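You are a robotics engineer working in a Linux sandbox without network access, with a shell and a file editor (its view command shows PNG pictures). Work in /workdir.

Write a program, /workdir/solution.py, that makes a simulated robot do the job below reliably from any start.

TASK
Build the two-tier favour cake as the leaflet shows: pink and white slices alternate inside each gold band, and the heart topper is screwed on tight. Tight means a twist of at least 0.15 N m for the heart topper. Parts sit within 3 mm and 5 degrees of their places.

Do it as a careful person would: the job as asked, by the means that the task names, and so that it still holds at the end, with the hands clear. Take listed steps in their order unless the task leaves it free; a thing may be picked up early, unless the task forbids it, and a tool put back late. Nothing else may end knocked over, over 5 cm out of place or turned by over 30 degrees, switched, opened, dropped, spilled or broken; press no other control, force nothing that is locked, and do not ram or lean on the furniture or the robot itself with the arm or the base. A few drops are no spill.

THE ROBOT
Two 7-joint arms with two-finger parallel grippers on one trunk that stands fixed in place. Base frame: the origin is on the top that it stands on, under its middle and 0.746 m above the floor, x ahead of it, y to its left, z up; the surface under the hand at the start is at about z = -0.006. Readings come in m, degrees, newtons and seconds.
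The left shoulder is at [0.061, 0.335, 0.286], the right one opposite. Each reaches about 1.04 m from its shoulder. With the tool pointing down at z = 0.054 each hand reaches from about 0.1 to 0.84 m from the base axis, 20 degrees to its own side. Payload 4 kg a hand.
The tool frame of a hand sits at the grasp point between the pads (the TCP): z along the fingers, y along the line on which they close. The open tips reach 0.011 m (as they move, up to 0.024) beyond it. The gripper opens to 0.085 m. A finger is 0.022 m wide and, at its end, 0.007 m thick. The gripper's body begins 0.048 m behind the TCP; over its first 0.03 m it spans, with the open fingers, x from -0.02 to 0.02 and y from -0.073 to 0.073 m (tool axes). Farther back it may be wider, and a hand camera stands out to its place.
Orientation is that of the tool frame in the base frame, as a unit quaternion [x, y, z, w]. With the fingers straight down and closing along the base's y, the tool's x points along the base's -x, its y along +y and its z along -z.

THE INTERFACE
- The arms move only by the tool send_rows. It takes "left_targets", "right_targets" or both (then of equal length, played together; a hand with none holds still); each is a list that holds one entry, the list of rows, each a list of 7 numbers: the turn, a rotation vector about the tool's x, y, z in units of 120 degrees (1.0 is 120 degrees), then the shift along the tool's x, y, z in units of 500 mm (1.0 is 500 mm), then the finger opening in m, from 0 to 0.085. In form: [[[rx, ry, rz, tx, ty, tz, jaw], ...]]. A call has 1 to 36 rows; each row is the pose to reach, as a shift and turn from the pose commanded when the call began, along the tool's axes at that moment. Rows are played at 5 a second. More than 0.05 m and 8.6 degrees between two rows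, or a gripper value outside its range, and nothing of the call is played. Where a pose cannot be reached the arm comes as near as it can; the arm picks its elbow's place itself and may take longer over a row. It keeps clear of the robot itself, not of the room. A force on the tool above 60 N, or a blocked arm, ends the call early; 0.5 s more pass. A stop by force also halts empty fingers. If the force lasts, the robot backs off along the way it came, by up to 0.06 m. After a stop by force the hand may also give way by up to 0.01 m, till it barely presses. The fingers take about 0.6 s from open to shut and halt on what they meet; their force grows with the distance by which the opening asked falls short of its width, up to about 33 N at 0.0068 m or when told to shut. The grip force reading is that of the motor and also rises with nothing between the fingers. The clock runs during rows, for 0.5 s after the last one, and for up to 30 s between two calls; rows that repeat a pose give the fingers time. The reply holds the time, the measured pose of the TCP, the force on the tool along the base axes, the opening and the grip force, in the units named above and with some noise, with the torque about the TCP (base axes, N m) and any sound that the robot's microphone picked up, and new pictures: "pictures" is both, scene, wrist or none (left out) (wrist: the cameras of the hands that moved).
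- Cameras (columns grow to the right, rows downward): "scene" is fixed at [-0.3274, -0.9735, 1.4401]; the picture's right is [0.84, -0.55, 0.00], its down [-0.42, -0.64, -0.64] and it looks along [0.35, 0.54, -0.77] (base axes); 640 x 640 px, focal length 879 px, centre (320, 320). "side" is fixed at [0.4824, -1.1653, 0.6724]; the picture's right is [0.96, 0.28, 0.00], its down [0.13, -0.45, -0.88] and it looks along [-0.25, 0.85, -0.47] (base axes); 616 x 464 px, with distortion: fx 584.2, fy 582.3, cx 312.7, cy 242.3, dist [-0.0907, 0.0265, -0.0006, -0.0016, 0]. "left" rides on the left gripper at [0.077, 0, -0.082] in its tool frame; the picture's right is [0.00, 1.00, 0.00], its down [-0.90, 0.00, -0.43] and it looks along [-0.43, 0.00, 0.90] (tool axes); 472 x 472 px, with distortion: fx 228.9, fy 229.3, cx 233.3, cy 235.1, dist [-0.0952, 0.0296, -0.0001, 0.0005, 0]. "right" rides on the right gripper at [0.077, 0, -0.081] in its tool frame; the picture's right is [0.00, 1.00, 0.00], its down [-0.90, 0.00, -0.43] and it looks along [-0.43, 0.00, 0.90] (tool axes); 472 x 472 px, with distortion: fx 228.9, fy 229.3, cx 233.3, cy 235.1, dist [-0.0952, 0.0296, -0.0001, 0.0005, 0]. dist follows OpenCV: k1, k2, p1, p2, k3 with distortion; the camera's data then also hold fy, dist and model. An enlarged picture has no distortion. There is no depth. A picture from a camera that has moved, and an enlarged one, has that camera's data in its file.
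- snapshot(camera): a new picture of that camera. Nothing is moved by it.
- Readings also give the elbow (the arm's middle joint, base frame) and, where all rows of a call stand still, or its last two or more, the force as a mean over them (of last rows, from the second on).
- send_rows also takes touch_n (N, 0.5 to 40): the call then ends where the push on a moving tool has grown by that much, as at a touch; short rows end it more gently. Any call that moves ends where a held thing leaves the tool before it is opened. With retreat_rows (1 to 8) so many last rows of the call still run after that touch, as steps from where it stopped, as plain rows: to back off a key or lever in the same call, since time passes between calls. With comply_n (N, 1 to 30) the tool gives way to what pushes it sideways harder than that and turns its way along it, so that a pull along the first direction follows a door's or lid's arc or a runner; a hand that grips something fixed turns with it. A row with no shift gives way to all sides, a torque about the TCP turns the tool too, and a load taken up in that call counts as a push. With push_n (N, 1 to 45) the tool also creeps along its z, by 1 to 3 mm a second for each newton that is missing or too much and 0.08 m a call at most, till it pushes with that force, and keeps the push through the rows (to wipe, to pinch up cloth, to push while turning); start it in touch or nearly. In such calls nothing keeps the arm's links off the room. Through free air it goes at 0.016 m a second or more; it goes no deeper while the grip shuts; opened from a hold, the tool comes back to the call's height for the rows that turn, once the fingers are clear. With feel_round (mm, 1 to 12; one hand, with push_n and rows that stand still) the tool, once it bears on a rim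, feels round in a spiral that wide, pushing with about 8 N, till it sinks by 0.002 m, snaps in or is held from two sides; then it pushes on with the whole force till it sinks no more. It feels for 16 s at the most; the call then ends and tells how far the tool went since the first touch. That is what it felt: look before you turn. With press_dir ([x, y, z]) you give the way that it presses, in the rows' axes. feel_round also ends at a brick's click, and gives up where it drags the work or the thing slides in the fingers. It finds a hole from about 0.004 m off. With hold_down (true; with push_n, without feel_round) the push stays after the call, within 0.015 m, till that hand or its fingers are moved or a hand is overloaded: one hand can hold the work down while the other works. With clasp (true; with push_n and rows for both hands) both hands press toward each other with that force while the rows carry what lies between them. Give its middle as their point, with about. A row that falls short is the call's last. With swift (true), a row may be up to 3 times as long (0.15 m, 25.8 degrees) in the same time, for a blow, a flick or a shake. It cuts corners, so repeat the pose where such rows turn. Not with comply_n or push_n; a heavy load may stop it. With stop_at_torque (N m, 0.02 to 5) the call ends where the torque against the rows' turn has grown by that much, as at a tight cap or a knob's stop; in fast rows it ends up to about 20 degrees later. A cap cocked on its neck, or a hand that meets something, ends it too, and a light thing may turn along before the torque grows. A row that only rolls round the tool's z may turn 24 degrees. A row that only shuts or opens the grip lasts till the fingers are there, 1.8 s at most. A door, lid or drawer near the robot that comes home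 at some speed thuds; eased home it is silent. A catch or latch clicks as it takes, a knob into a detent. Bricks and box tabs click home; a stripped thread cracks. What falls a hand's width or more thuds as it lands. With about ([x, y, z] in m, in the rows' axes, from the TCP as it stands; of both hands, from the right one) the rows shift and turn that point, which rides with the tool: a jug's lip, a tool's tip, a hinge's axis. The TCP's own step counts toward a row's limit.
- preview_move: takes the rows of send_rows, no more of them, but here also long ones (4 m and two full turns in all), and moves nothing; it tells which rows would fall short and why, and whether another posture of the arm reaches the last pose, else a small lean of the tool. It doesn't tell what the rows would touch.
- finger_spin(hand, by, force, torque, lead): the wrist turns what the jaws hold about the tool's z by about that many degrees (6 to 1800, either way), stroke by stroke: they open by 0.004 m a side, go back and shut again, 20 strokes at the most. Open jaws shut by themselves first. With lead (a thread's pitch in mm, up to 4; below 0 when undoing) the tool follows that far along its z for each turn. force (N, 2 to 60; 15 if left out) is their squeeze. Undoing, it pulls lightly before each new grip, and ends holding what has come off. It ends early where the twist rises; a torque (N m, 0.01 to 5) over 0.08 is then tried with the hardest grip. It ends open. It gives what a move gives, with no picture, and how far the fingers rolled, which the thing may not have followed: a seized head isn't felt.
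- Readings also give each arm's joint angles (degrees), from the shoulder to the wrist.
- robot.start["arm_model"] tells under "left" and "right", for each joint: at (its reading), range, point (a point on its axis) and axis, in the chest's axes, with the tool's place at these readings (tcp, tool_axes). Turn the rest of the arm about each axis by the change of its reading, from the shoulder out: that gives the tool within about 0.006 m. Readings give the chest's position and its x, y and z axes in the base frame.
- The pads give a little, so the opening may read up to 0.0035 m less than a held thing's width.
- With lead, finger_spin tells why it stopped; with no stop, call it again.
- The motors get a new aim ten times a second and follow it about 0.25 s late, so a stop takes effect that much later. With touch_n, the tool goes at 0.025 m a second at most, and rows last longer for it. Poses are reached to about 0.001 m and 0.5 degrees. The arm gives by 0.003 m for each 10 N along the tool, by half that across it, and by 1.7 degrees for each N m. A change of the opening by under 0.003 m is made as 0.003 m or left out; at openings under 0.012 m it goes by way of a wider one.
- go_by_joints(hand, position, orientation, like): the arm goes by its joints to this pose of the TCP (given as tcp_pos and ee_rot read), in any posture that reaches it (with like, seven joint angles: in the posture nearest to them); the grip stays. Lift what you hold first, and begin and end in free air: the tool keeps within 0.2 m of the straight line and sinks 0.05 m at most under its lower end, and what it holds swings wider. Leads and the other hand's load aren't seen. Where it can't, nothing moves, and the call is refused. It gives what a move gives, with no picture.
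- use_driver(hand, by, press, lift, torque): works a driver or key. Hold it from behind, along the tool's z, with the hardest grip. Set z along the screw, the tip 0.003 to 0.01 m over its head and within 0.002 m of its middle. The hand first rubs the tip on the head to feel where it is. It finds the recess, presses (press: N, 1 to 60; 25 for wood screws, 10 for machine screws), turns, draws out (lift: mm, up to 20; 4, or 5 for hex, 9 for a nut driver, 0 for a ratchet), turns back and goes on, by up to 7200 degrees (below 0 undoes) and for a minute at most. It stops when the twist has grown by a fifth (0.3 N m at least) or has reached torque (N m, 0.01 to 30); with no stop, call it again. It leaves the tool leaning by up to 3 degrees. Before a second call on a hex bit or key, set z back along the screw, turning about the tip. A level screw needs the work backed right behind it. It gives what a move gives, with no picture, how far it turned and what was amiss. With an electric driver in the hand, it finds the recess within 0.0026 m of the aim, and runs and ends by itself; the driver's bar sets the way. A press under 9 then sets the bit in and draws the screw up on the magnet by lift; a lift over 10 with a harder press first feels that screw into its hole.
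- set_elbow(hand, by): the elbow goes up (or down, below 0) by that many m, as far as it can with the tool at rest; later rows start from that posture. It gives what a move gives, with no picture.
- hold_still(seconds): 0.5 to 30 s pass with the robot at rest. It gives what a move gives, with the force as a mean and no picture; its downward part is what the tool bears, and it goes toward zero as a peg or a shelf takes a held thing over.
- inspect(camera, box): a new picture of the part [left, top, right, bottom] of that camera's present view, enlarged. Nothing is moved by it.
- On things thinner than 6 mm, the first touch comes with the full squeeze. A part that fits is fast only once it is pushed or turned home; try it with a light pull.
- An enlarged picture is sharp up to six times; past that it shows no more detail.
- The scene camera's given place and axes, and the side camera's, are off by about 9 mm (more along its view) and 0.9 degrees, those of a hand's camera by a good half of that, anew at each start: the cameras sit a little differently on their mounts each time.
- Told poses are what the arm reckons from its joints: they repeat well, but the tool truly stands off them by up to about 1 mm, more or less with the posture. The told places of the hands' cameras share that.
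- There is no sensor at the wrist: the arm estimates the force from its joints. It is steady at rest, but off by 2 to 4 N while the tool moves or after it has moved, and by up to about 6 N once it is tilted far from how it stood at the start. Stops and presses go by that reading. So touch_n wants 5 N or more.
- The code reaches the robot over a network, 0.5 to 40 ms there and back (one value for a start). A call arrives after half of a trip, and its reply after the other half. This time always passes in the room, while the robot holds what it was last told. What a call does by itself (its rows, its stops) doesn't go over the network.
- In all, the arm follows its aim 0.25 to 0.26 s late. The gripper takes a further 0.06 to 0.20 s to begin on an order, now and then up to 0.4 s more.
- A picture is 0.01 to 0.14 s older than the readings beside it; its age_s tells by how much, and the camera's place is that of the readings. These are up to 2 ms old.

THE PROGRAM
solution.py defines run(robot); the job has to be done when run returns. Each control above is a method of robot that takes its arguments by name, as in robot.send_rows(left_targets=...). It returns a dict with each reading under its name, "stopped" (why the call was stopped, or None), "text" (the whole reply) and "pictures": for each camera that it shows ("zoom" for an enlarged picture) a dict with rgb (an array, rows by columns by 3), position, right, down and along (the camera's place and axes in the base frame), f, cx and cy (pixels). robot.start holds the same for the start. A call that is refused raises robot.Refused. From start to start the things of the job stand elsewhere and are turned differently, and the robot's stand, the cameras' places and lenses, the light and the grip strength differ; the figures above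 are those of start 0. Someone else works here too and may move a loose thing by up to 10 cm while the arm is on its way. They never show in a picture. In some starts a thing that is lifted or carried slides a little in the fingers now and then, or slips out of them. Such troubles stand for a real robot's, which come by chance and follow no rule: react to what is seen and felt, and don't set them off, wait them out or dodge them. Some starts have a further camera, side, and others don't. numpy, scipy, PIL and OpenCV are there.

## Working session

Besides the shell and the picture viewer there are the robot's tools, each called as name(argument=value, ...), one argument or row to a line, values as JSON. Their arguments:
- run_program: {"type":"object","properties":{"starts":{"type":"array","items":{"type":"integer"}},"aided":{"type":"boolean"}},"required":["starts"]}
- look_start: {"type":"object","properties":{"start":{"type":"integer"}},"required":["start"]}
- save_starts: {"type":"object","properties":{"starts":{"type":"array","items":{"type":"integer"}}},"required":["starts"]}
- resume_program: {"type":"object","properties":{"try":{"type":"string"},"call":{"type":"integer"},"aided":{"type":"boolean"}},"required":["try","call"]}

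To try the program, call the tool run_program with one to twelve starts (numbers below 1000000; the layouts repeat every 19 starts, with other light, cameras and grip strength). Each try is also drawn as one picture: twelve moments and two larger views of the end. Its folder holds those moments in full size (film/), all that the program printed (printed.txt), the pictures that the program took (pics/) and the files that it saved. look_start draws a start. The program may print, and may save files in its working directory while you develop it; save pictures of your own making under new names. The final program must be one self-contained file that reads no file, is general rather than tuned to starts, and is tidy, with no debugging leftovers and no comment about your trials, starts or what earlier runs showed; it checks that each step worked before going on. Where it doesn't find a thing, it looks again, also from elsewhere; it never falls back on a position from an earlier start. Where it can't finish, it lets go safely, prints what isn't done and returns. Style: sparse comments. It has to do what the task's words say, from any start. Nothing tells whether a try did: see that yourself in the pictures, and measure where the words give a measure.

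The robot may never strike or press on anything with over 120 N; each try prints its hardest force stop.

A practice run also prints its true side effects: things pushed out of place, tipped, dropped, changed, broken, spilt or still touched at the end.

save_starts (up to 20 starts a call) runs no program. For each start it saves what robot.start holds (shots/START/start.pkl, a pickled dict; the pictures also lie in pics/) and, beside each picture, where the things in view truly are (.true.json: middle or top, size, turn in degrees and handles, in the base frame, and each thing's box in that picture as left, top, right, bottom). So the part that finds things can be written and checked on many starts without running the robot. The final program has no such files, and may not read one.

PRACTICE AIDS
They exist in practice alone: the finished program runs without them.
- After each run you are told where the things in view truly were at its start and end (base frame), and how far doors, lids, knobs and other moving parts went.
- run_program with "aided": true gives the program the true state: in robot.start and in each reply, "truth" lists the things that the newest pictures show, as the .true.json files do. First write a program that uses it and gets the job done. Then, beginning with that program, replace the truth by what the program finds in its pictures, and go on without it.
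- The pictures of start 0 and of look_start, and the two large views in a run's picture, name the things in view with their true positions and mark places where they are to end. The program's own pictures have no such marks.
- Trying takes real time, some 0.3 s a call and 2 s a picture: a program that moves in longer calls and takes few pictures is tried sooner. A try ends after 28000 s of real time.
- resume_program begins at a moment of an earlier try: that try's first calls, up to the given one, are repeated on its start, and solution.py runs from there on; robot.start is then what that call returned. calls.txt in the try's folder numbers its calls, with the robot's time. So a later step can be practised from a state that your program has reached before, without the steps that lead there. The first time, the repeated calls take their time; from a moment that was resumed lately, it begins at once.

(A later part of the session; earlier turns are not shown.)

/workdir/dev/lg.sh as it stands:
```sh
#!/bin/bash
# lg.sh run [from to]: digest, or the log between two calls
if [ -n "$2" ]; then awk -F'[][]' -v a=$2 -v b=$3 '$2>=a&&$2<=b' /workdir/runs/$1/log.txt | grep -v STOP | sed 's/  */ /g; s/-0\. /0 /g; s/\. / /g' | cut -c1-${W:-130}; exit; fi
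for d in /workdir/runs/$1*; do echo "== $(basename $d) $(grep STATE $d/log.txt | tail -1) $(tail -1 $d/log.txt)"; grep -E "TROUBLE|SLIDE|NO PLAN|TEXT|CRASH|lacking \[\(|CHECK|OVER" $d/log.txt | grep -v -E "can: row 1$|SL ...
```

run_program(
  starts=[36,38,39,40,41,42,43,44,45,46,47,48],
)

```text
start 36: the program ran to its end; ended at 1147 s after 629 calls; force stops 0; side effects: none; picture: runs/041_start36/film.png
truly, at the start (base frame, m): cake board middle [0.215, 0.136, 0.076], turned -97.0 degrees; long white pillar middle [0.206, -0.283, 0.032], turned -115.0 degrees; large gold band middle [0.346, -0.104, 0.009], turned -96.0 degrees; silver tier plate middle [0.403, 0.186, 0.011], turned -93.0 degrees; short pink pillar middle [0.149, -0.161, 0.017], turned -114.0 degrees; small gold band middle [0.354, -0.104, 0.008], turned -98.0 degrees; large pink cake slice middle [0.171, 0.288, 0.029], turned -96.0 degrees; large white cake slice middle [0.185, 0.502, 0.029], turned -62.0 degrees; large pink cake slice middle [0.177, 0.389, 0.029], turned -99.0 degrees; large white cake slice middle [0.273, 0.274, 0.029], turned -101.0 degrees; large pink cake slice middle [0.28, 0.46, 0.029], turned -104.0 degrees; large white cake slice middle [0.298, 0.371, 0.029], turned -82.0 degrees; large pink cake slice middle [0.445, 0.307, 0.029], turned -114.0 degrees; large white cake slice middle [0.438, 0.456, 0.029], turned -101.0 degrees; small pink cake slice middle [0.155, -0.084, 0.024], turned -106.0 degrees; small white cake slice middle [0.101, -0.019, 0.024], turned -89.0 degrees
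truly, at the end (base frame, m): cake board middle [0.215, 0.136, 0.076], turned -93.0 degrees; long white pillar middle [0.215, 0.135, 0.049], turned -172.0 degrees; large gold band middle [0.215, 0.136, 0.023], turned 89.0 degrees; silver tier plate middle [0.215, 0.136, 0.094], turned 135.0 degrees; short pink pillar middle [0.215, 0.136, 0.123], turned 129.0 degrees; small gold band middle [0.216, 0.136, 0.095], turned -72.0 degrees; large pink cake slice middle [0.262, 0.14, 0.046], turned -86.0 degrees; large white cake slice middle [0.246, 0.171, 0.046], turned -41.0 degrees; large pink cake slice middle [0.218, 0.09, 0.046], turned -176.0 degrees; large white cake slice middle [0.25, 0.106, 0.046], turned -131.0 degrees; large pink cake slice middle [0.168, 0.133, 0.046], turned 94.0 degrees; large white cake slice middle [0.184, 0.101, 0.046], turned 139.0 degrees; large pink cake slice middle [0.211, 0.182, 0.046], turned 4.0 degrees; large white cake slice middle [0.179, 0.168, 0.046], turned 49.0 degrees; small pink cake slice middle [0.249, 0.137, 0.114], turned -89.0 degrees; small white cake slice middle [0.231, 0.165, 0.114], turned -30.0 degrees

start 38: the program ran to its end; ended at 914 s after 533 calls; force stops 0; side effects: none; picture: runs/041_start38/film.png
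truly, at the start (base frame, m): cake board middle [0.271, -0.012, 0.07], turned -93.0 degrees; long white pillar middle [0.398, -0.397, 0.027], turned -64.0 degrees; large gold band middle [0.394, -0.233, 0.004], turned -93.0 degrees; silver tier plate middle [0.444, 0.09, 0.005], turned -93.0 degrees; short pink pillar middle [0.15, -0.344, 0.012], turned -72.0 degrees; small gold band middle [0.374, -0.227, 0.003], turned -83.0 degrees; large pink cake slice middle [0.229, 0.135, 0.023], turned -99.0 degrees; large white cake slice middle [0.096, 0.223, 0.023], turned -97.0 degrees; large pink cake slice middle [0.213, 0.246, 0.023], turned -58.0 degrees; large white cake slice middle [0.321, 0.133, 0.023], turned -96.0 degrees; large pink cake slice middle [0.245, 0.369, 0.023], turned -114.0 degrees; large white cake slice middle [0.327, 0.267, 0.023], turned -90.0 degrees; large pink cake slice middle [0.446, 0.227, 0.023], turned -95.0 degrees; large white cake slice middle [0.433, 0.345, 0.023], turned -74.0 degrees; small pink cake slice middle [0.078, -0.138, 0.018], turned -102.0 degrees; small white cake slice middle [0.189, -0.156, 0.018], turned -77.0 degrees
truly, at the end (base frame, m): cake board middle [0.271, -0.01, 0.07], turned -91.0 degrees; long white pillar middle [0.27, -0.01, 0.044], turned -63.0 degrees; large gold band middle [0.271, -0.011, 0.017], turned -16.0 degrees; silver tier plate middle [0.272, -0.01, 0.088], turned 62.0 degrees; short pink pillar middle [0.271, -0.009, 0.117], turned -68.0 degrees; small gold band middle [0.272, -0.01, 0.09], turned -29.0 degrees; large pink cake slice middle [0.272, -0.058, 0.04], turned -178.0 degrees; large white cake slice middle [0.304, 0.023, 0.04], turned -43.0 degrees; large pink cake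 slice middle [0.272, 0.035, 0.04], turned 2.0 degrees; large white cake slice middle [0.238, 0.02, 0.04], turned 47.0 degrees; large pink cake slice middle [0.225, -0.013, 0.04], turned 92.0 degrees; large white cake slice middle [0.24, -0.046, 0.04], turned 137.0 degrees; large pink cake slice middle [0.318, -0.009, 0.04], turned -88.0 degrees; large white cake slice middle [0.306, -0.043, 0.04], turned -133.0 degrees; small pink cake slice middle [0.256, -0.04, 0.108], turned 151.0 degrees; small white cake slice middle [0.288, 0.018, 0.108], turned -29.0 degrees

start 39: the program ran to its end; ended at 1030 s after 579 calls; force stops 0; side effects: none; picture: runs/041_start39/film.png
truly, at the start (base frame, m): cake board middle [0.291, -0.052, 0.071], turned -80.0 degrees; long white pillar middle [0.528, -0.391, 0.027], turned -106.0 degrees; large gold band middle [0.457, -0.244, 0.004], turned -79.0 degrees; silver tier plate middle [0.436, 0.099, 0.006], turned -79.0 degrees; short pink pillar middle [0.287, -0.434, 0.012], turned -54.0 degrees; small gold band middle [0.472, -0.265, 0.003], turned -78.0 degrees; large pink cake slice middle [0.13, 0.077, 0.023], turned -57.0 degrees; large white cake slice middle [0.166, 0.287, 0.023], turned -76.0 degrees; large pink cake slice middle [0.15, 0.187, 0.023], turned -83.0 degrees; large white cake slice middle [0.308, 0.112, 0.023], turned -84.0 degrees; large pink cake slice middle [0.265, 0.306, 0.023], turned -81.0 degrees; large white cake slice middle [0.285, 0.217, 0.023], turned -89.0 degrees; large pink cake slice middle [0.387, 0.21, 0.023], turned -78.0 degrees; large white cake slice middle [0.366, 0.309, 0.023], turned -67.0 degrees; small pink cake slice middle [0.121, -0.18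, 0.018], turned -106.0 degrees; small white cake slice middle [0.261, -0.221, 0.018], turned -85.0 degrees
truly, at the end (base frame, m): cake board middle [0.291, -0.052, 0.071], turned -79.0 degrees; long white pillar middle [0.291, -0.052, 0.044], turned 16.0 degrees; large gold band middle [0.291, -0.053, 0.018], turned -78.0 degrees; silver tier plate middle [0.291, -0.052, 0.089], turned 68.0 degrees; short pink pillar middle [0.291, -0.052, 0.118], turned -68.0 degrees; small gold band middle [0.291, -0.053, 0.09], turned -176.0 degrees; large pink cake slice middle [0.291, -0.006, 0.04], turned 0.0 degrees; large white cake slice middle [0.324, -0.02, 0.04], turned -45.0 degrees; large pink cake slice middle [0.245, -0.053, 0.04], turned 91.0 degrees; large white cake slice middle [0.258, -0.02, 0.04], turned 46.0 degrees; large pink cake slice middle [0.338, -0.052, 0.04], turned -89.0 degrees; large white cake slice middle [0.258, -0.086, 0.04], turned 136.0 degrees; large pink cake slice middle [0.291, -0.099, 0.04], turned -179.0 degrees; large white cake slice middle [0.324, -0.086, 0.04], turned -134.0 degrees; small pink cake slice middle [0.274, -0.081, 0.108], turned 150.0 degrees; small white cake slice middle [0.308, -0.024, 0.108], turned -31.0 degrees

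start 40: the program ran to its end; ended at 970 s after 561 calls; force stops 0; side effects: none; picture: runs/041_start40/film.png
truly, at the start (base frame, m): cake board middle [0.255, 0.029, 0.074], turned -84.0 degrees; long white pillar middle [0.464, -0.319, 0.03], turned -108.0 degrees; large gold band middle [0.416, -0.174, 0.007], turned -91.0 degrees; silver tier plate middle [0.451, 0.151, 0.009], turned -83.0 degrees; short pink pillar middle [0.383, -0.296, 0.015], turned -64.0 degrees; small gold band middle [0.402, -0.191, 0.006], turned -87.0 degrees; large pink cake slice middle [0.168, 0.178, 0.026], turned -103.0 degrees; large white cake slice middle [0.195, 0.398, 0.026], turned -78.0 degrees; large pink cake slice middle [0.205, 0.287, 0.026], turned -87.0 degrees; large white cake slice middle [0.304, 0.181, 0.026], turned -93.0 degrees; large pink cake slice middle [0.3, 0.405, 0.026], turned -100.0 degrees; large white cake slice middle [0.293, 0.267, 0.026], turned -83.0 degrees; large pink cake slice middle [0.424, 0.279, 0.026], turned -81.0 degrees; large white cake slice middle [0.407, 0.381, 0.026], turned -64.0 degrees; small pink cake slice middle [0.131, -0.172, 0.021], turned -59.0 degrees; small white cake slice middle [0.102, -0.017, 0.021], turned -81.0 degrees
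truly, at the end (base frame, m): cake board middle [0.254, 0.029, 0.074], turned -83.0 degrees; long white pillar middle [0.255, 0.029, 0.047], turned -47.0 degrees; large gold band middle [0.255, 0.03, 0.021], turned 0.0 degrees; silver tier plate middle [0.255, 0.029, 0.091], turned 66.0 degrees; short pink pillar middle [0.255, 0.029, 0.121], turned -111.0 degrees; small gold band middle [0.254, 0.03, 0.093], turned -5.0 degrees; large pink cake slice middle [0.207, 0.028, 0.043], turned 91.0 degrees; large white cake slice middle [0.289, -0.003, 0.043], turned -134.0 degrees; large pink cake slice middle [0.301, 0.03, 0.043], turned -90.0 degrees; large white cake slice middle [0.221, 0.062, 0.043], turned 47.0 degrees; large pink cake slice middle [0.253, 0.075, 0.043], turned 1.0 degrees; large white cake slice middle [0.287, 0.063, 0.043], turned -44.0 degrees; large pink cake slice middle [0.255, -0.017, 0.043], turned -179.0 degrees; large white cake slice middle [0.222, -0.004, 0.043], turned 136.0 degrees; small pink cake slice middle [0.287, 0.029, 0.111], turned -90.0 degrees; small white cake slice middle [0.27, 0.057, 0.111], turned -30.0 degrees

start 41: the program ran to its end; ended at 977 s after 562 calls; force stops 0; side effects: none; picture: runs/041_start41/film.png
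truly, at the start (base frame, m): cake board middle [0.279, 0.075, 0.068], turned -100.0 degrees; long white pillar middle [0.335, -0.258, 0.024], turned -107.0 degrees; large gold band middle [0.389, -0.15, 0.001], turned -98.0 degrees; silver tier plate middle [0.468, 0.167, 0.002], turned -98.0 degrees; short pink pillar middle [0.137, -0.254, 0.009], turned -127.0 degrees; small gold band middle [0.382, -0.165, 0.0], turned -106.0 degrees; large pink cake slice middle [0.127, 0.204, 0.02], turned -101.0 degrees; large white cake slice middle [0.269, 0.423, 0.02], turned -68.0 degrees; large pink cake slice middle [0.202, 0.32, 0.02], turned -132.0 degrees; large white cake slice middle [0.319, 0.219, 0.02], turned -86.0 degrees; large pink cake slice middle [0.377, 0.417, 0.02], turned -92.0 degrees; large white cake slice middle [0.335, 0.314, 0.02], turned -74.0 degrees; large pink cake slice middle [0.45, 0.296, 0.02], turned -84.0 degrees; large white cake slice middle [0.495, 0.376, 0.02], turned -94.0 degrees; small pink cake slice middle [0.077, -0.102, 0.015], turned -102.0 degrees; small white cake slice middle [0.092, 0.028, 0.015], turned -104.0 degrees
truly, at the end (base frame, m): cake board middle [0.278, 0.075, 0.068], turned -99.0 degrees; long white pillar middle [0.278, 0.076, 0.041], turned -137.0 degrees; large gold band middle [0.278, 0.075, 0.014], turned 38.0 degrees; silver tier plate middle [0.279, 0.075, 0.085], turned 52.0 degrees; short pink pillar middle [0.278, 0.075, 0.115], turned 173.0 degrees; small gold band middle [0.279, 0.074, 0.087], turned 127.0 degrees; large pink cake slice middle [0.279, 0.028, 0.037], turned -179.0 degrees; large white cake slice middle [0.312, 0.108, 0.037], turned -44.0 degrees; large pink cake slice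 middle [0.325, 0.075, 0.037], turned -89.0 degrees; large white cake slice middle [0.312, 0.042, 0.037], turned -134.0 degrees; large pink cake slice middle [0.278, 0.121, 0.037], turned 1.0 degrees; large white cake slice middle [0.245, 0.107, 0.037], turned 45.0 degrees; large pink cake slice middle [0.231, 0.074, 0.037], turned 91.0 degrees; large white cake slice middle [0.246, 0.042, 0.037], turned 136.0 degrees; small pink cake slice middle [0.263, 0.046, 0.105], turned 150.0 degrees; small white cake slice middle [0.245, 0.074, 0.105], turned 90.0 degrees

start 42: the program ran to its end; ended at 1427 s after 721 calls; force stops 0; side effects: none; picture: runs/041_start42/film.png
truly, at the start (base frame, m): cake board middle [0.229, -0.106, 0.071], turned -79.0 degrees; long white pillar middle [0.436, -0.45, 0.027], turned -79.0 degrees; large gold band middle [0.436, -0.29, 0.004], turned -77.0 degrees; silver tier plate middle [0.4, 0.007, 0.005], turned -86.0 degrees; short pink pillar middle [0.324, -0.497, 0.012], turned -65.0 degrees; small gold band middle [0.421, -0.297, 0.003], turned -63.0 degrees; large pink cake slice middle [0.136, 0.029, 0.023], turned -76.0 degrees; large white cake slice middle [0.085, 0.218, 0.023], turned -68.0 degrees; large pink cake slice middle [0.125, 0.135, 0.023], turned -82.0 degrees; large white cake slice middle [0.239, 0.05, 0.023], turned -74.0 degrees; large pink cake slice middle [0.212, 0.263, 0.023], turned -60.0 degrees; large white cake slice middle [0.227, 0.165, 0.023], turned -80.0 degrees; large pink cake slice middle [0.345, 0.147, 0.023], turned -81.0 degrees; large white cake slice middle [0.306, 0.257, 0.023], turned -77.0 degrees; small pink cake slice middle [0.196, -0.345, 0.018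], turned -77.0 degrees; small white cake slice middle [0.217, -0.251, 0.018], turned -74.0 degrees
truly, at the end (base frame, m): cake board middle [0.228, -0.106, 0.071], turned -79.0 degrees; long white pillar middle [0.228, -0.105, 0.044], turned -78.0 degrees; large gold band middle [0.228, -0.105, 0.017], turned -107.0 degrees; silver tier plate middle [0.228, -0.105, 0.088], turned -131.0 degrees; short pink pillar middle [0.228, -0.105, 0.118], turned -51.0 degrees; small gold band middle [0.228, -0.106, 0.09], turned -119.0 degrees; large pink cake slice middle [0.228, -0.151, 0.04], turned 179.0 degrees; large white cake slice middle [0.262, -0.072, 0.04], turned -45.0 degrees; large pink cake slice middle [0.229, -0.058, 0.04], turned 0.0 degrees; large white cake slice middle [0.261, -0.138, 0.04], turned -135.0 degrees; large pink cake slice middle [0.277, -0.105, 0.04], turned -91.0 degrees; large white cake slice middle [0.196, -0.072, 0.04], turned 45.0 degrees; large pink cake slice middle [0.181, -0.106, 0.04], turned 90.0 degrees; large white cake slice middle [0.195, -0.139, 0.04], turned 135.0 degrees; small pink cake slice middle [0.211, -0.077, 0.108], turned 30.0 degrees; small white cake slice middle [0.195, -0.105, 0.108], turned 90.0 degrees
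Stopped, because no small slice is in sight. Not done: small slice, heart topper.

start 43: the program ran to its end; ended at 1028 s after 563 calls; force stops 0; side effects: none; picture: runs/041_start43/film.png
truly, at the start (base frame, m): cake board middle [0.279, -0.092, 0.069], turned -81.0 degrees; long white pillar middle [0.362, -0.506, 0.026], turned -77.0 degrees; large gold band middle [0.442, -0.294, 0.003], turned -85.0 degrees; silver tier plate middle [0.446, 0.032, 0.004], turned -85.0 degrees; short pink pillar middle [0.238, -0.443, 0.011], turned -69.0 degrees; small gold band middle [0.443, -0.283, 0.002], turned -84.0 degrees; large pink cake slice middle [0.114, -0.033, 0.022], turned -94.0 degrees; large white cake slice middle [0.108, 0.173, 0.022], turned -87.0 degrees; large pink cake slice middle [0.199, 0.135, 0.022], turned -84.0 degrees; large white cake slice middle [0.317, 0.07, 0.022], turned -84.0 degrees; large pink cake slice middle [0.279, 0.271, 0.022], turned -97.0 degrees; large white cake slice middle [0.307, 0.156, 0.022], turned -103.0 degrees; large pink cake slice middle [0.407, 0.142, 0.022], turned -84.0 degrees; large white cake slice middle [0.372, 0.27, 0.022], turned -86.0 degrees; small pink cake slice middle [0.149, -0.267, 0.017], turned -69.0 degrees; small white cake slice middle [0.118, -0.163, 0.017], turned -106.0 degrees
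truly, at the end (base frame, m): cake board middle [0.279, -0.092, 0.069], turned -81.0 degrees; long white pillar middle [0.278, -0.093, 0.043], turned -76.0 degrees; large gold band middle [0.278, -0.092, 0.016], turned 5.0 degrees; silver tier plate middle [0.279, -0.093, 0.087], turned 125.0 degrees; short pink pillar middle [0.279, -0.093, 0.117], turned -39.0 degrees; small gold band middle [0.28, -0.093, 0.089], turned -138.0 degrees; large pink cake slice middle [0.279, -0.139, 0.039], turned -180.0 degrees; large white cake slice middle [0.246, -0.059, 0.039], turned 45.0 degrees; large pink cake slice middle [0.326, -0.092, 0.039], turned -90.0 degrees; large white cake slice middle [0.312, -0.125, 0.039], turned -135.0 degrees; large pink cake slice middle [0.233, -0.091, 0.039], turned 90.0 degrees; large white cake slice middle [0.312, -0.059, 0.039], turned -45.0 degrees; large pink cake slice middle [0.279, -0.045, 0.039], turned 0.0 degrees; large white cake slice middle [0.246, -0.126, 0.039], turned 135.0 degrees; small pink cake slice middle [0.173, -0.037, 0.009], turned 136.0 degrees; small white cake slice middle [0.246, -0.093, 0.107], turned 90.0 degrees
Stopped, because the pink small slice cannot be reached. Not done: small slice, heart topper.

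start 44: the program ran to its end; ended at 981 s after 563 calls; force stops 0; side effects: none; picture: runs/041_start44/film.png
truly, at the start (base frame, m): cake board middle [0.286, 0.047, 0.073], turned -100.0 degrees; long white pillar middle [0.287, -0.355, 0.03], turned -65.0 degrees; large gold band middle [0.379, -0.188, 0.007], turned -100.0 degrees; silver tier plate middle [0.472, 0.103, 0.008], turned -102.0 degrees; short pink pillar middle [0.154, -0.339, 0.015], turned -76.0 degrees; small gold band middle [0.363, -0.204, 0.006], turned -92.0 degrees; large pink cake slice middle [0.22, 0.202, 0.026], turned -102.0 degrees; large white cake slice middle [0.188, 0.419, 0.026], turned -77.0 degrees; large pink cake slice middle [0.263, 0.314, 0.026], turned -100.0 degrees; large white cake slice middle [0.36, 0.186, 0.026], turned -105.0 degrees; large pink cake slice middle [0.385, 0.395, 0.026], turned -67.0 degrees; large white cake slice middle [0.348, 0.274, 0.026], turned -102.0 degrees; large pink cake slice middle [0.448, 0.259, 0.026], turned -109.0 degrees; large white cake slice middle [0.496, 0.348, 0.026], turned -126.0 degrees; small pink cake slice middle [0.185, -0.154, 0.021], turned -101.0 degrees; small white cake slice middle [0.098, 0.037, 0.021], turned -64.0 degrees
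truly, at the end (base frame, m): cake board middle [0.287, 0.047, 0.073], turned -98.0 degrees; long white pillar middle [0.287, 0.046, 0.046], turned 113.0 degrees; large gold band middle [0.288, 0.047, 0.02], turned 22.0 degrees; silver tier plate middle [0.287, 0.047, 0.091], turned 48.0 degrees; short pink pillar middle [0.287, 0.047, 0.12], turned -134.0 degrees; small gold band middle [0.286, 0.047, 0.092], turned 19.0 degrees; large pink cake slice middle [0.289, 0.0, 0.043], turned -178.0 degrees; large white cake slice middle [0.321, 0.014, 0.043], turned -133.0 degrees; large pink cake slice middle [0.241, 0.045, 0.043], turned 92.0 degrees; large white cake slice middle [0.319, 0.08, 0.043], turned -43.0 degrees; large pink cake slice middle [0.285, 0.092, 0.043], turned 2.0 degrees; large white cake slice middle [0.255, 0.012, 0.043], turned 137.0 degrees; large pink cake slice middle [0.334, 0.048, 0.043], turned -88.0 degrees; large white cake slice middle [0.253, 0.078, 0.043], turned 47.0 degrees; small pink cake slice middle [0.319, 0.047, 0.111], turned -88.0 degrees; small white cake slice middle [0.302, 0.076, 0.111], turned -28.0 degrees

start 45: the program ran to its end; ended at 962 s after 549 calls; force stops 0; side effects: none; picture: runs/041_start45/film.png
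truly, at the start (base frame, m): cake board middle [0.258, 0.055, 0.07], turned -100.0 degrees; long white pillar middle [0.333, -0.321, 0.026], turned -60.0 degrees; large gold band middle [0.385, -0.165, 0.003], turned -100.0 degrees; silver tier plate middle [0.453, 0.085, 0.005], turned -102.0 degrees; short pink pillar middle [0.186, -0.347, 0.011], turned -64.0 degrees; small gold band middle [0.392, -0.159, 0.002], turned -106.0 degrees; large pink cake slice middle [0.257, 0.21, 0.022], turned -97.0 degrees; large white cake slice middle [0.166, 0.359, 0.022], turned -79.0 degrees; large pink cake slice middle [0.272, 0.312, 0.022], turned -117.0 degrees; large white cake slice middle [0.342, 0.184, 0.022], turned -100.0 degrees; large pink cake slice middle [0.36, 0.408, 0.022], turned -94.0 degrees; large white cake slice middle [0.362, 0.277, 0.022], turned -99.0 degrees; large pink cake slice middle [0.459, 0.21, 0.022], turned -104.0 degrees; large white cake slice middle [0.459, 0.373, 0.022], turned -69.0 degrees; small pink cake slice middle [0.08, -0.093, 0.017], turned -129.0 degrees; small white cake slice middle [0.119, 0.024, 0.017], turned -107.0 degrees
truly, at the end (base frame, m): cake board middle [0.258, 0.055, 0.07], turned -98.0 degrees; long white pillar middle [0.258, 0.055, 0.043], turned -60.0 degrees; large gold band middle [0.259, 0.055, 0.017], turned 6.0 degrees; silver tier plate middle [0.258, 0.056, 0.088], turned 48.0 degrees; short pink pillar middle [0.259, 0.055, 0.117], turned -109.0 degrees; small gold band middle [0.258, 0.056, 0.089], turned 22.0 degrees; large pink cake slice middle [0.26, 0.008, 0.039], turned -179.0 degrees; large white cake slice middle [0.226, 0.021, 0.039], turned 136.0 degrees; large pink cake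 slice middle [0.305, 0.057, 0.039], turned -89.0 degrees; large white cake slice middle [0.292, 0.023, 0.039], turned -134.0 degrees; large pink cake slice middle [0.257, 0.102, 0.039], turned 1.0 degrees; large white cake slice middle [0.291, 0.089, 0.039], turned -44.0 degrees; large pink cake slice middle [0.212, 0.054, 0.039], turned 91.0 degrees; large white cake slice middle [0.225, 0.088, 0.039], turned 46.0 degrees; small pink cake slice middle [0.292, 0.057, 0.107], turned -89.0 degrees; small white cake slice middle [0.226, 0.055, 0.107], turned 91.0 degrees

start 46: the program ran to its end; ended at 1055 s after 618 calls; force stops 0; side effects: none; picture: runs/041_start46/film.png
truly, at the start (base frame, m): cake board middle [0.273, -0.072, 0.075], turned -83.0 degrees; long white pillar middle [0.396, -0.39, 0.031], turned -94.0 degrees; large gold band middle [0.446, -0.266, 0.008], turned -82.0 degrees; silver tier plate middle [0.437, 0.061, 0.01], turned -82.0 degrees; short pink pillar middle [0.324, -0.422, 0.016], turned -95.0 degrees; small gold band middle [0.449, -0.273, 0.007], turned -74.0 degrees; large pink cake slice middle [0.111, -0.05, 0.027], turned -115.0 degrees; large white cake slice middle [0.134, 0.236, 0.027], turned -68.0 degrees; large pink cake slice middle [0.118, 0.06, 0.027], turned -52.0 degrees; large white cake slice middle [0.253, 0.071, 0.027], turned -78.0 degrees; large pink cake slice middle [0.259, 0.306, 0.027], turned -93.0 degrees; large white cake slice middle [0.266, 0.201, 0.027], turned -78.0 degrees; large pink cake slice middle [0.384, 0.189, 0.027], turned -82.0 degrees; large white cake slice middle [0.371, 0.292, 0.027], turned -95.0 degrees; small pink cake slice middle [0.173, -0.235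, 0.022], turned -63.0 degrees; small white cake slice middle [0.12, -0.144, 0.022], turned -81.0 degrees
truly, at the end (base frame, m): cake board middle [0.273, -0.071, 0.075], turned -81.0 degrees; long white pillar middle [0.273, -0.072, 0.048], turned -93.0 degrees; large gold band middle [0.273, -0.071, 0.022], turned -110.0 degrees; silver tier plate middle [0.273, -0.071, 0.092], turned 129.0 degrees; short pink pillar middle [0.273, -0.072, 0.122], turned -95.0 degrees; small gold band middle [0.274, -0.071, 0.094], turned -140.0 degrees; large pink cake slice middle [0.275, -0.118, 0.044], turned -178.0 degrees; large white cake slice middle [0.306, -0.037, 0.044], turned -43.0 degrees; large pink cake slice middle [0.272, -0.024, 0.044], turned 2.0 degrees; large white cake slice middle [0.239, -0.039, 0.044], turned 47.0 degrees; large pink cake slice middle [0.226, -0.073, 0.044], turned 92.0 degrees; large white cake slice middle [0.308, -0.103, 0.044], turned -133.0 degrees; large pink cake slice middle [0.321, -0.069, 0.044], turned -88.0 degrees; large white cake slice middle [0.241, -0.106, 0.044], turned 137.0 degrees; small pink cake slice middle [0.257, -0.1, 0.112], turned 151.0 degrees; small white cake slice middle [0.29, -0.041, 0.112], turned -27.0 degrees

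start 47: the program ran to its end; ended at 965 s after 553 calls; force stops 0; side effects: none; picture: runs/041_start47/film.png
truly, at the start (base frame, m): cake board middle [0.26, 0.06, 0.073], turned -95.0 degrees; long white pillar middle [0.357, -0.286, 0.03], turned -109.0 degrees; large gold band middle [0.396, -0.157, 0.007], turned -94.0 degrees; silver tier plate middle [0.439, 0.062, 0.008], turned -94.0 degrees; short pink pillar middle [0.298, -0.341, 0.015], turned -98.0 degrees; small gold band middle [0.383, -0.173, 0.006], turned -101.0 degrees; large pink cake slice middle [0.112, 0.168, 0.026], turned -76.0 degrees; large white cake slice middle [0.177, 0.436, 0.026], turned -69.0 degrees; large pink cake slice middle [0.221, 0.244, 0.026], turned -72.0 degrees; large white cake slice middle [0.426, 0.199, 0.026], turned -106.0 degrees; large pink cake slice middle [0.306, 0.426, 0.026], turned -86.0 degrees; large white cake slice middle [0.291, 0.338, 0.026], turned -88.0 degrees; large pink cake slice middle [0.426, 0.283, 0.026], turned -96.0 degrees; large white cake slice middle [0.395, 0.401, 0.026], turned -101.0 degrees; small pink cake slice middle [0.134, -0.126, 0.021], turned -99.0 degrees; small white cake slice middle [0.106, 0.025, 0.021], turned -67.0 degrees
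truly, at the end (base frame, m): cake board middle [0.261, 0.059, 0.073], turned -94.0 degrees; long white pillar middle [0.26, 0.059, 0.047], turned -108.0 degrees; large gold band middle [0.261, 0.059, 0.02], turned 27.0 degrees; silver tier plate middle [0.26, 0.059, 0.091], turned 55.0 degrees; short pink pillar middle [0.26, 0.06, 0.12], turned -144.0 degrees; small gold band middle [0.259, 0.06, 0.093], turned 41.0 degrees; large pink cake slice middle [0.26, 0.106, 0.043], turned 1.0 degrees; large white cake slice middle [0.293, 0.027, 0.043], turned -134.0 degrees; large pink cake slice middle [0.261, 0.013, 0.043], turned -179.0 degrees; large white cake slice middle [0.292, 0.092, 0.043], turned -44.0 degrees; large pink cake slice middle [0.307, 0.06, 0.043], turned -89.0 degrees; large white cake slice middle [0.228, 0.026, 0.043], turned 136.0 degrees; large pink cake slice middle [0.214, 0.058, 0.043], turned 91.0 degrees; large white cake slice middle [0.228, 0.091, 0.043], turned 46.0 degrees; small pink cake slice middle [0.243, 0.031, 0.111], turned 151.0 degrees; small white cake slice middle [0.275, 0.088, 0.111], turned -30.0 degrees

start 48: the program ran to its end; ended at 945 s after 544 calls; force stops 0; side effects: none; picture: runs/041_start48/film.png
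truly, at the start (base frame, m): cake board middle [0.268, -0.093, 0.073], turned -84.0 degrees; long white pillar middle [0.356, -0.494, 0.03], turned -72.0 degrees; large gold band middle [0.445, -0.276, 0.007], turned -82.0 degrees; silver tier plate middle [0.431, 0.043, 0.008], turned -80.0 degrees; short pink pillar middle [0.294, -0.492, 0.015], turned -92.0 degrees; small gold band middle [0.426, -0.292, 0.006], turned -74.0 degrees; large pink cake slice middle [0.209, 0.054, 0.026], turned -79.0 degrees; large white cake slice middle [0.063, 0.176, 0.026], turned -64.0 degrees; large pink cake slice middle [0.181, 0.16, 0.026], turned -76.0 degrees; large white cake slice middle [0.306, 0.07, 0.026], turned -68.0 degrees; large pink cake slice middle [0.195, 0.271, 0.026], turned -84.0 degrees; large white cake slice middle [0.277, 0.169, 0.026], turned -69.0 degrees; large pink cake slice middle [0.399, 0.164, 0.026], turned -101.0 degrees; large white cake slice middle [0.295, 0.285, 0.026], turned -64.0 degrees; small pink cake slice middle [0.185, -0.31, 0.021], turned -88.0 degrees; small white cake slice middle [0.244, -0.257, 0.021], turned -101.0 degrees
truly, at the end (base frame, m): cake board middle [0.268, -0.092, 0.073], turned -101.0 degrees; long white pillar middle [0.268, -0.091, 0.047], turned -87.0 degrees; large gold band middle [0.268, -0.091, 0.02], turned -129.0 degrees; silver tier plate middle [0.268, -0.092, 0.091], turned -144.0 degrees; short pink pillar middle [0.268, -0.092, 0.121], turned -112.0 degrees; small gold band middle [0.269, -0.091, 0.093], turned -144.0 degrees; large pink cake slice middle [0.256, -0.136, 0.043], turned 164.0 degrees; large white cake slice middle [0.292, -0.131, 0.043], turned -151.0 degrees;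 large pink cake slice middle [0.281, -0.046, 0.043], turned -16.0 degrees; large white cake slice middle [0.245, -0.05, 0.043], turned 29.0 degrees; large pink cake slice middle [0.223, -0.079, 0.043], turned 74.0 degrees; large white cake slice middle [0.227, -0.114, 0.043], turned 119.0 degrees; large pink cake slice middle [0.313, -0.105, 0.043], turned -106.0 degrees; large white cake slice middle [0.31, -0.069, 0.043], turned -61.0 degrees; small pink cake slice middle [0.245, -0.114, 0.111], turned 133.0 degrees; small white cake slice middle [0.277, -0.123, 0.111], turned -166.0 degrees
Not right: the pink small slice is off its place.
```

```bash
cd /workdir/dev && cp -r src src_041; H=9 ./lg.sh 041 | sed 's/ m0\././g; s/-0\.0/0/g; s/0\.0/0/g'
```

```text
== 041_start36 [491] STATE 491 0 21 [629] real 1591 cpu 99
[544] CHECK tight
[549] OVER 0.3/-0.1/0.76 | 0.3/-0.7/0.9.90 | 1.9/-0.3/4.1.87 | 0.8/-0.2/0.6.68 | 2.4/-0.2/3.1.79 | 0.7/-0.1/-0.5.50 | 3.0/-0.3/4.0.88 | 0.9/-0.2/1.
[564] CHECK reseated white small slice
[570] OVER 1.0/0/0.76 | 0.4/-0.2/0.6.87 | 2.1/-0.1/3.9.90 | 2.5/-0.1/3.4.95 | 2.6/0.1/3.4.78 | 3.2/0.1/3.4.90 | 0.8/0/-0.2.89 | 1.6/-0.1/1.2 
[573] NO PLAN pink small slice [194.1 166.3]
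[573] CHECK reseated pink small slice
[579] OVER 0.3/-0.1/0.86 | 0.6/-1.1/0.4.90 | 1.8/-0.3/3.7.93 | 0.8/-0.2/0.5.66 | 2.3/-0.3/3.1.86 | 0.6/-0.1/-0.4.50 | 0.8/-0.4/-0.4.92 | 1.5/-0.4/1
[594] CHECK reseated pink small slice
[599] OVER 0.9/0/0.69 | 0.4/-1.1/1.0.84 | 0.9/-0.3/0.5.92 | 2.6/-0.4/3.1.90 | 2.0/-0.1/1.0.82 | 2.9/-0.1/2.7.90 | 0.7/-0.2/-0.1.92 | 1.6/-0.4/1.
== 041_start38 [474] STATE 474 0 21 [533] real 1384 cpu 73
[527] CHECK tight
[532] OVER 1.2/-0.1/0.75 | 0.3/-0.2/0.1.91 | 1.9/0/0.9.78 | 2.1/0.1/1.4.90 | 1.9/0.1/2.0.91 | 0.5/0.1/1.2.94 | 1.1/0.2/1.6.97 | 1.2/0.1/1.4.9
== 041_start39 [520] STATE 520 0 21 [579] real 1490 cpu 87
[111] TROUBLE the pink large slice is not where it was
[292] TROUBLE the white tier plate does not go down
[301] CHECK stray white tier plate [291. -52. 77.1] [ 0. 0. -0.] 0.98
[573] CHECK tight
[578] OVER 0.3/-0.1/0.72 | 0.8/-0.3/0.1.85 | 1.0/0.1/0.5.92 | 0.8/0/0.95 | 0.4/0.1/0.1.88 | 0.5/0/-0.6.95 | 0.7/0/0.6.97 | 0.1/0/0.6.9
== 041_start40 [497] STATE 497 0 21 [561] real 1448 cpu 75
[234] TROUBLE the white large slice is not where it was
[555] CHECK tight
[560] OVER 0.5/0/0.79 | 1.6/-0.3/1.3.86 | 0.5/-0.1/0.8.83 | 0.3/-0.1/0.2.90 | 0.5/-0.1/0.3.94 | 0.4/-0.1/0.3.88 | 0.9/-0.1/-0.2.98 | 0.4/-0.1/0.
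== 041_start41 [503] STATE 503 0 21 [562] real 1407 cpu 79
[90] TROUBLE the white large slice is not where it was
[556] CHECK tight
[561] OVER 0.8/0/0.57 | 0.2/-1.6/2.2.74 | 2.0/0/-0.2.65 | 0.9/0/0.9.66 | 0.7/-0.2/0.8.64 | 0.1/0/0.1.65 | 0.6/-0.1/0.3.77 | 0.4/0/0.4 
== 041_start42 [479] STATE 479 1 19 [721] real 1659 cpu 216
[342] CHECK seated pink small slice [-0. 0.9 -0.2] [-0. 0. -3.7]
[342] CHECK seated pink small slice [-0. 0.9 -0.2] [-0. 0. -3.7]
[348] TROUBLE the pink small slice is not where it was
[479] TROUBLE no small slice is in sight
[509] TROUBLE no small slice is in sight
[538] TROUBLE no small slice is in sight
[554] CHECK stray pink small slice [ 590.1 -183.9 10.7] [-90.6 56.9 107.1] 0.42
[568] TROUBLE no small slice is in sight
[589] CHECK stray pink small slice [ 574. -188.4 13.3] [-95.4 -26.3 -25.2] 0.40
== 041_start43 [455] STATE 455 2 19 [563] real 1313 cpu 206
[332] TROUBLE the right hand did not get there (stopped in row 17 (right hand): the held thing left the tool
[343] CHECK stray pink small slice [155.9 -56.1 9.4] [-94.7 11.7 -57.7] 0.94
[343] CHECK stray pink small slice [155.9 -56.1 9.5] [-94.6 11.7 -57.6] 0.94
[343] CHECK stray pink small slice [155.4 -56. 8.8] [ 70.4 97.5 119.2] 0.55
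[431] NO PLAN pink small slice [155.9 -56.1]
[431] NO PLAN pink small slice [155.9 -56.1]
[431] TROUBLE the pink small slice cannot be reached
[455] NO PLAN pink small slice [155.9 -56.1]
[455] NO PLAN pink small slice [155.9 -56.1]
== 041_start44 [509] STATE 509 0 21 [563] real 1432 cpu 91
[48] TEXT heard: thud
[48] TROUBLE the right hand did not get there (stopped in row 7 (right hand): the held thing left the tool
[55] CHECK stray white long pillar [ 308.7 -400.8 11. ] [ 74.7 71.2 -68.9] 1.00
[55] CHECK stray white long pillar [ 308.8 -399.5 9. ] [ 71.3 67.8 -71.4] 1.00
[55] CHECK stray white long pillar [ 305. -470.7 13.1] [-78.3 83.8 58.2] 0.76
[557] CHECK tight
[562] OVER 0.7/0/0.76 | 0.6/-0.2/0.2.87 | 0.4/0.2/2.2.97 | 2.0/0.2/2.2.90 | 1.0/0.1/1.8.92 | 1.0/0.3/1.9.95 | 1.2/0.2/2.4.93 | 1.4/0.1/2.1.91
== 041_start45 [495] STATE 495 0 21 [549] real 1398 cpu 79
[543] CHECK tight
[548] OVER 0.8/-0.1/0.79 | 0.7/0.2/0.1.88 | 1.1/0.2/1.0.93 | 1.8/0.1/1.2.85 | 0.9/0.2/1.0.96 | 1.7/0.2/1.0.94 | 0.9/0.2/1.2.91 | 0.9/0.2/0.7.92
== 041_start46 [538] STATE 538 0 21 [618] real 1491 cpu 94
[454] TROUBLE the right hand did not get there (stopped in row 5 (right hand): touch
[463] TROUBLE the right hand did not get there (stopped in row 3 (right hand): touch
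[472] TROUBLE the right hand did not get there (stopped in row 4 (right hand): touch
[481] TROUBLE the right hand did not get there (stopped in row 5 (right hand): touch
[490] TROUBLE the right hand did not get there (stopped in row 3 (right hand): touch
[495] TROUBLE the red heart topper has been moved
[591] CHECK tight
[596] OVER 0.6/-0.1/0.76 | 0.5/-1.7/1.2.84 | 1.5/-0.2/2.4.94 | 2.8/-0.3/2.1.86 | 1.4/-0.1/0.5.49 | 0.6/-0.3/2.5.81 | 2.0/-0.3/2.0.91 | 1.6/-0.3/1.9
[612] CHECK reseated white small slice
== 041_start47 [479] STATE 479 0 21 [553] real 1359 cpu 77
[527] CHECK tight
[532] OVER 0.5/0/0.85 | 0.7/0/0.5.93 | 1.0/0.1/1.0.95 | 1.0/0.1/0.7.98 | 1.2/0.1/0.7.94 | 2.5/0.2/0.7.92 | 0.5/0/1.3.91 | 0.7/0/0.5.88
[547] CHECK reseated pink small slice
[552] OVER 1.2/0/0.78 | 1.2/0.2/1.2.81 | 1.2/-0.3/0.5.88 | 1.1/-0.1/0.7.95 | 1.7/0/0.1.73 | 0.5/-0.1/0.4.95 | 0.3/0/0.8.81 | 0.4/-0.1/0.4 m
== 041_start48 [485] STATE 485 0 21 [544] real 1383 cpu 76
[538] CHECK tight
[543] OVER 0.6/-0.1/0.74 | 0.2/-1.8/2.8.71 | 0.8/-0.1/-0.9.55 | 1.6/0/0.7.50 | 0.4/0/0.6.41 | 0.9/-0.1/1.1.41 | 1.0/0/-0.2.34 | 3.2/0/-
```

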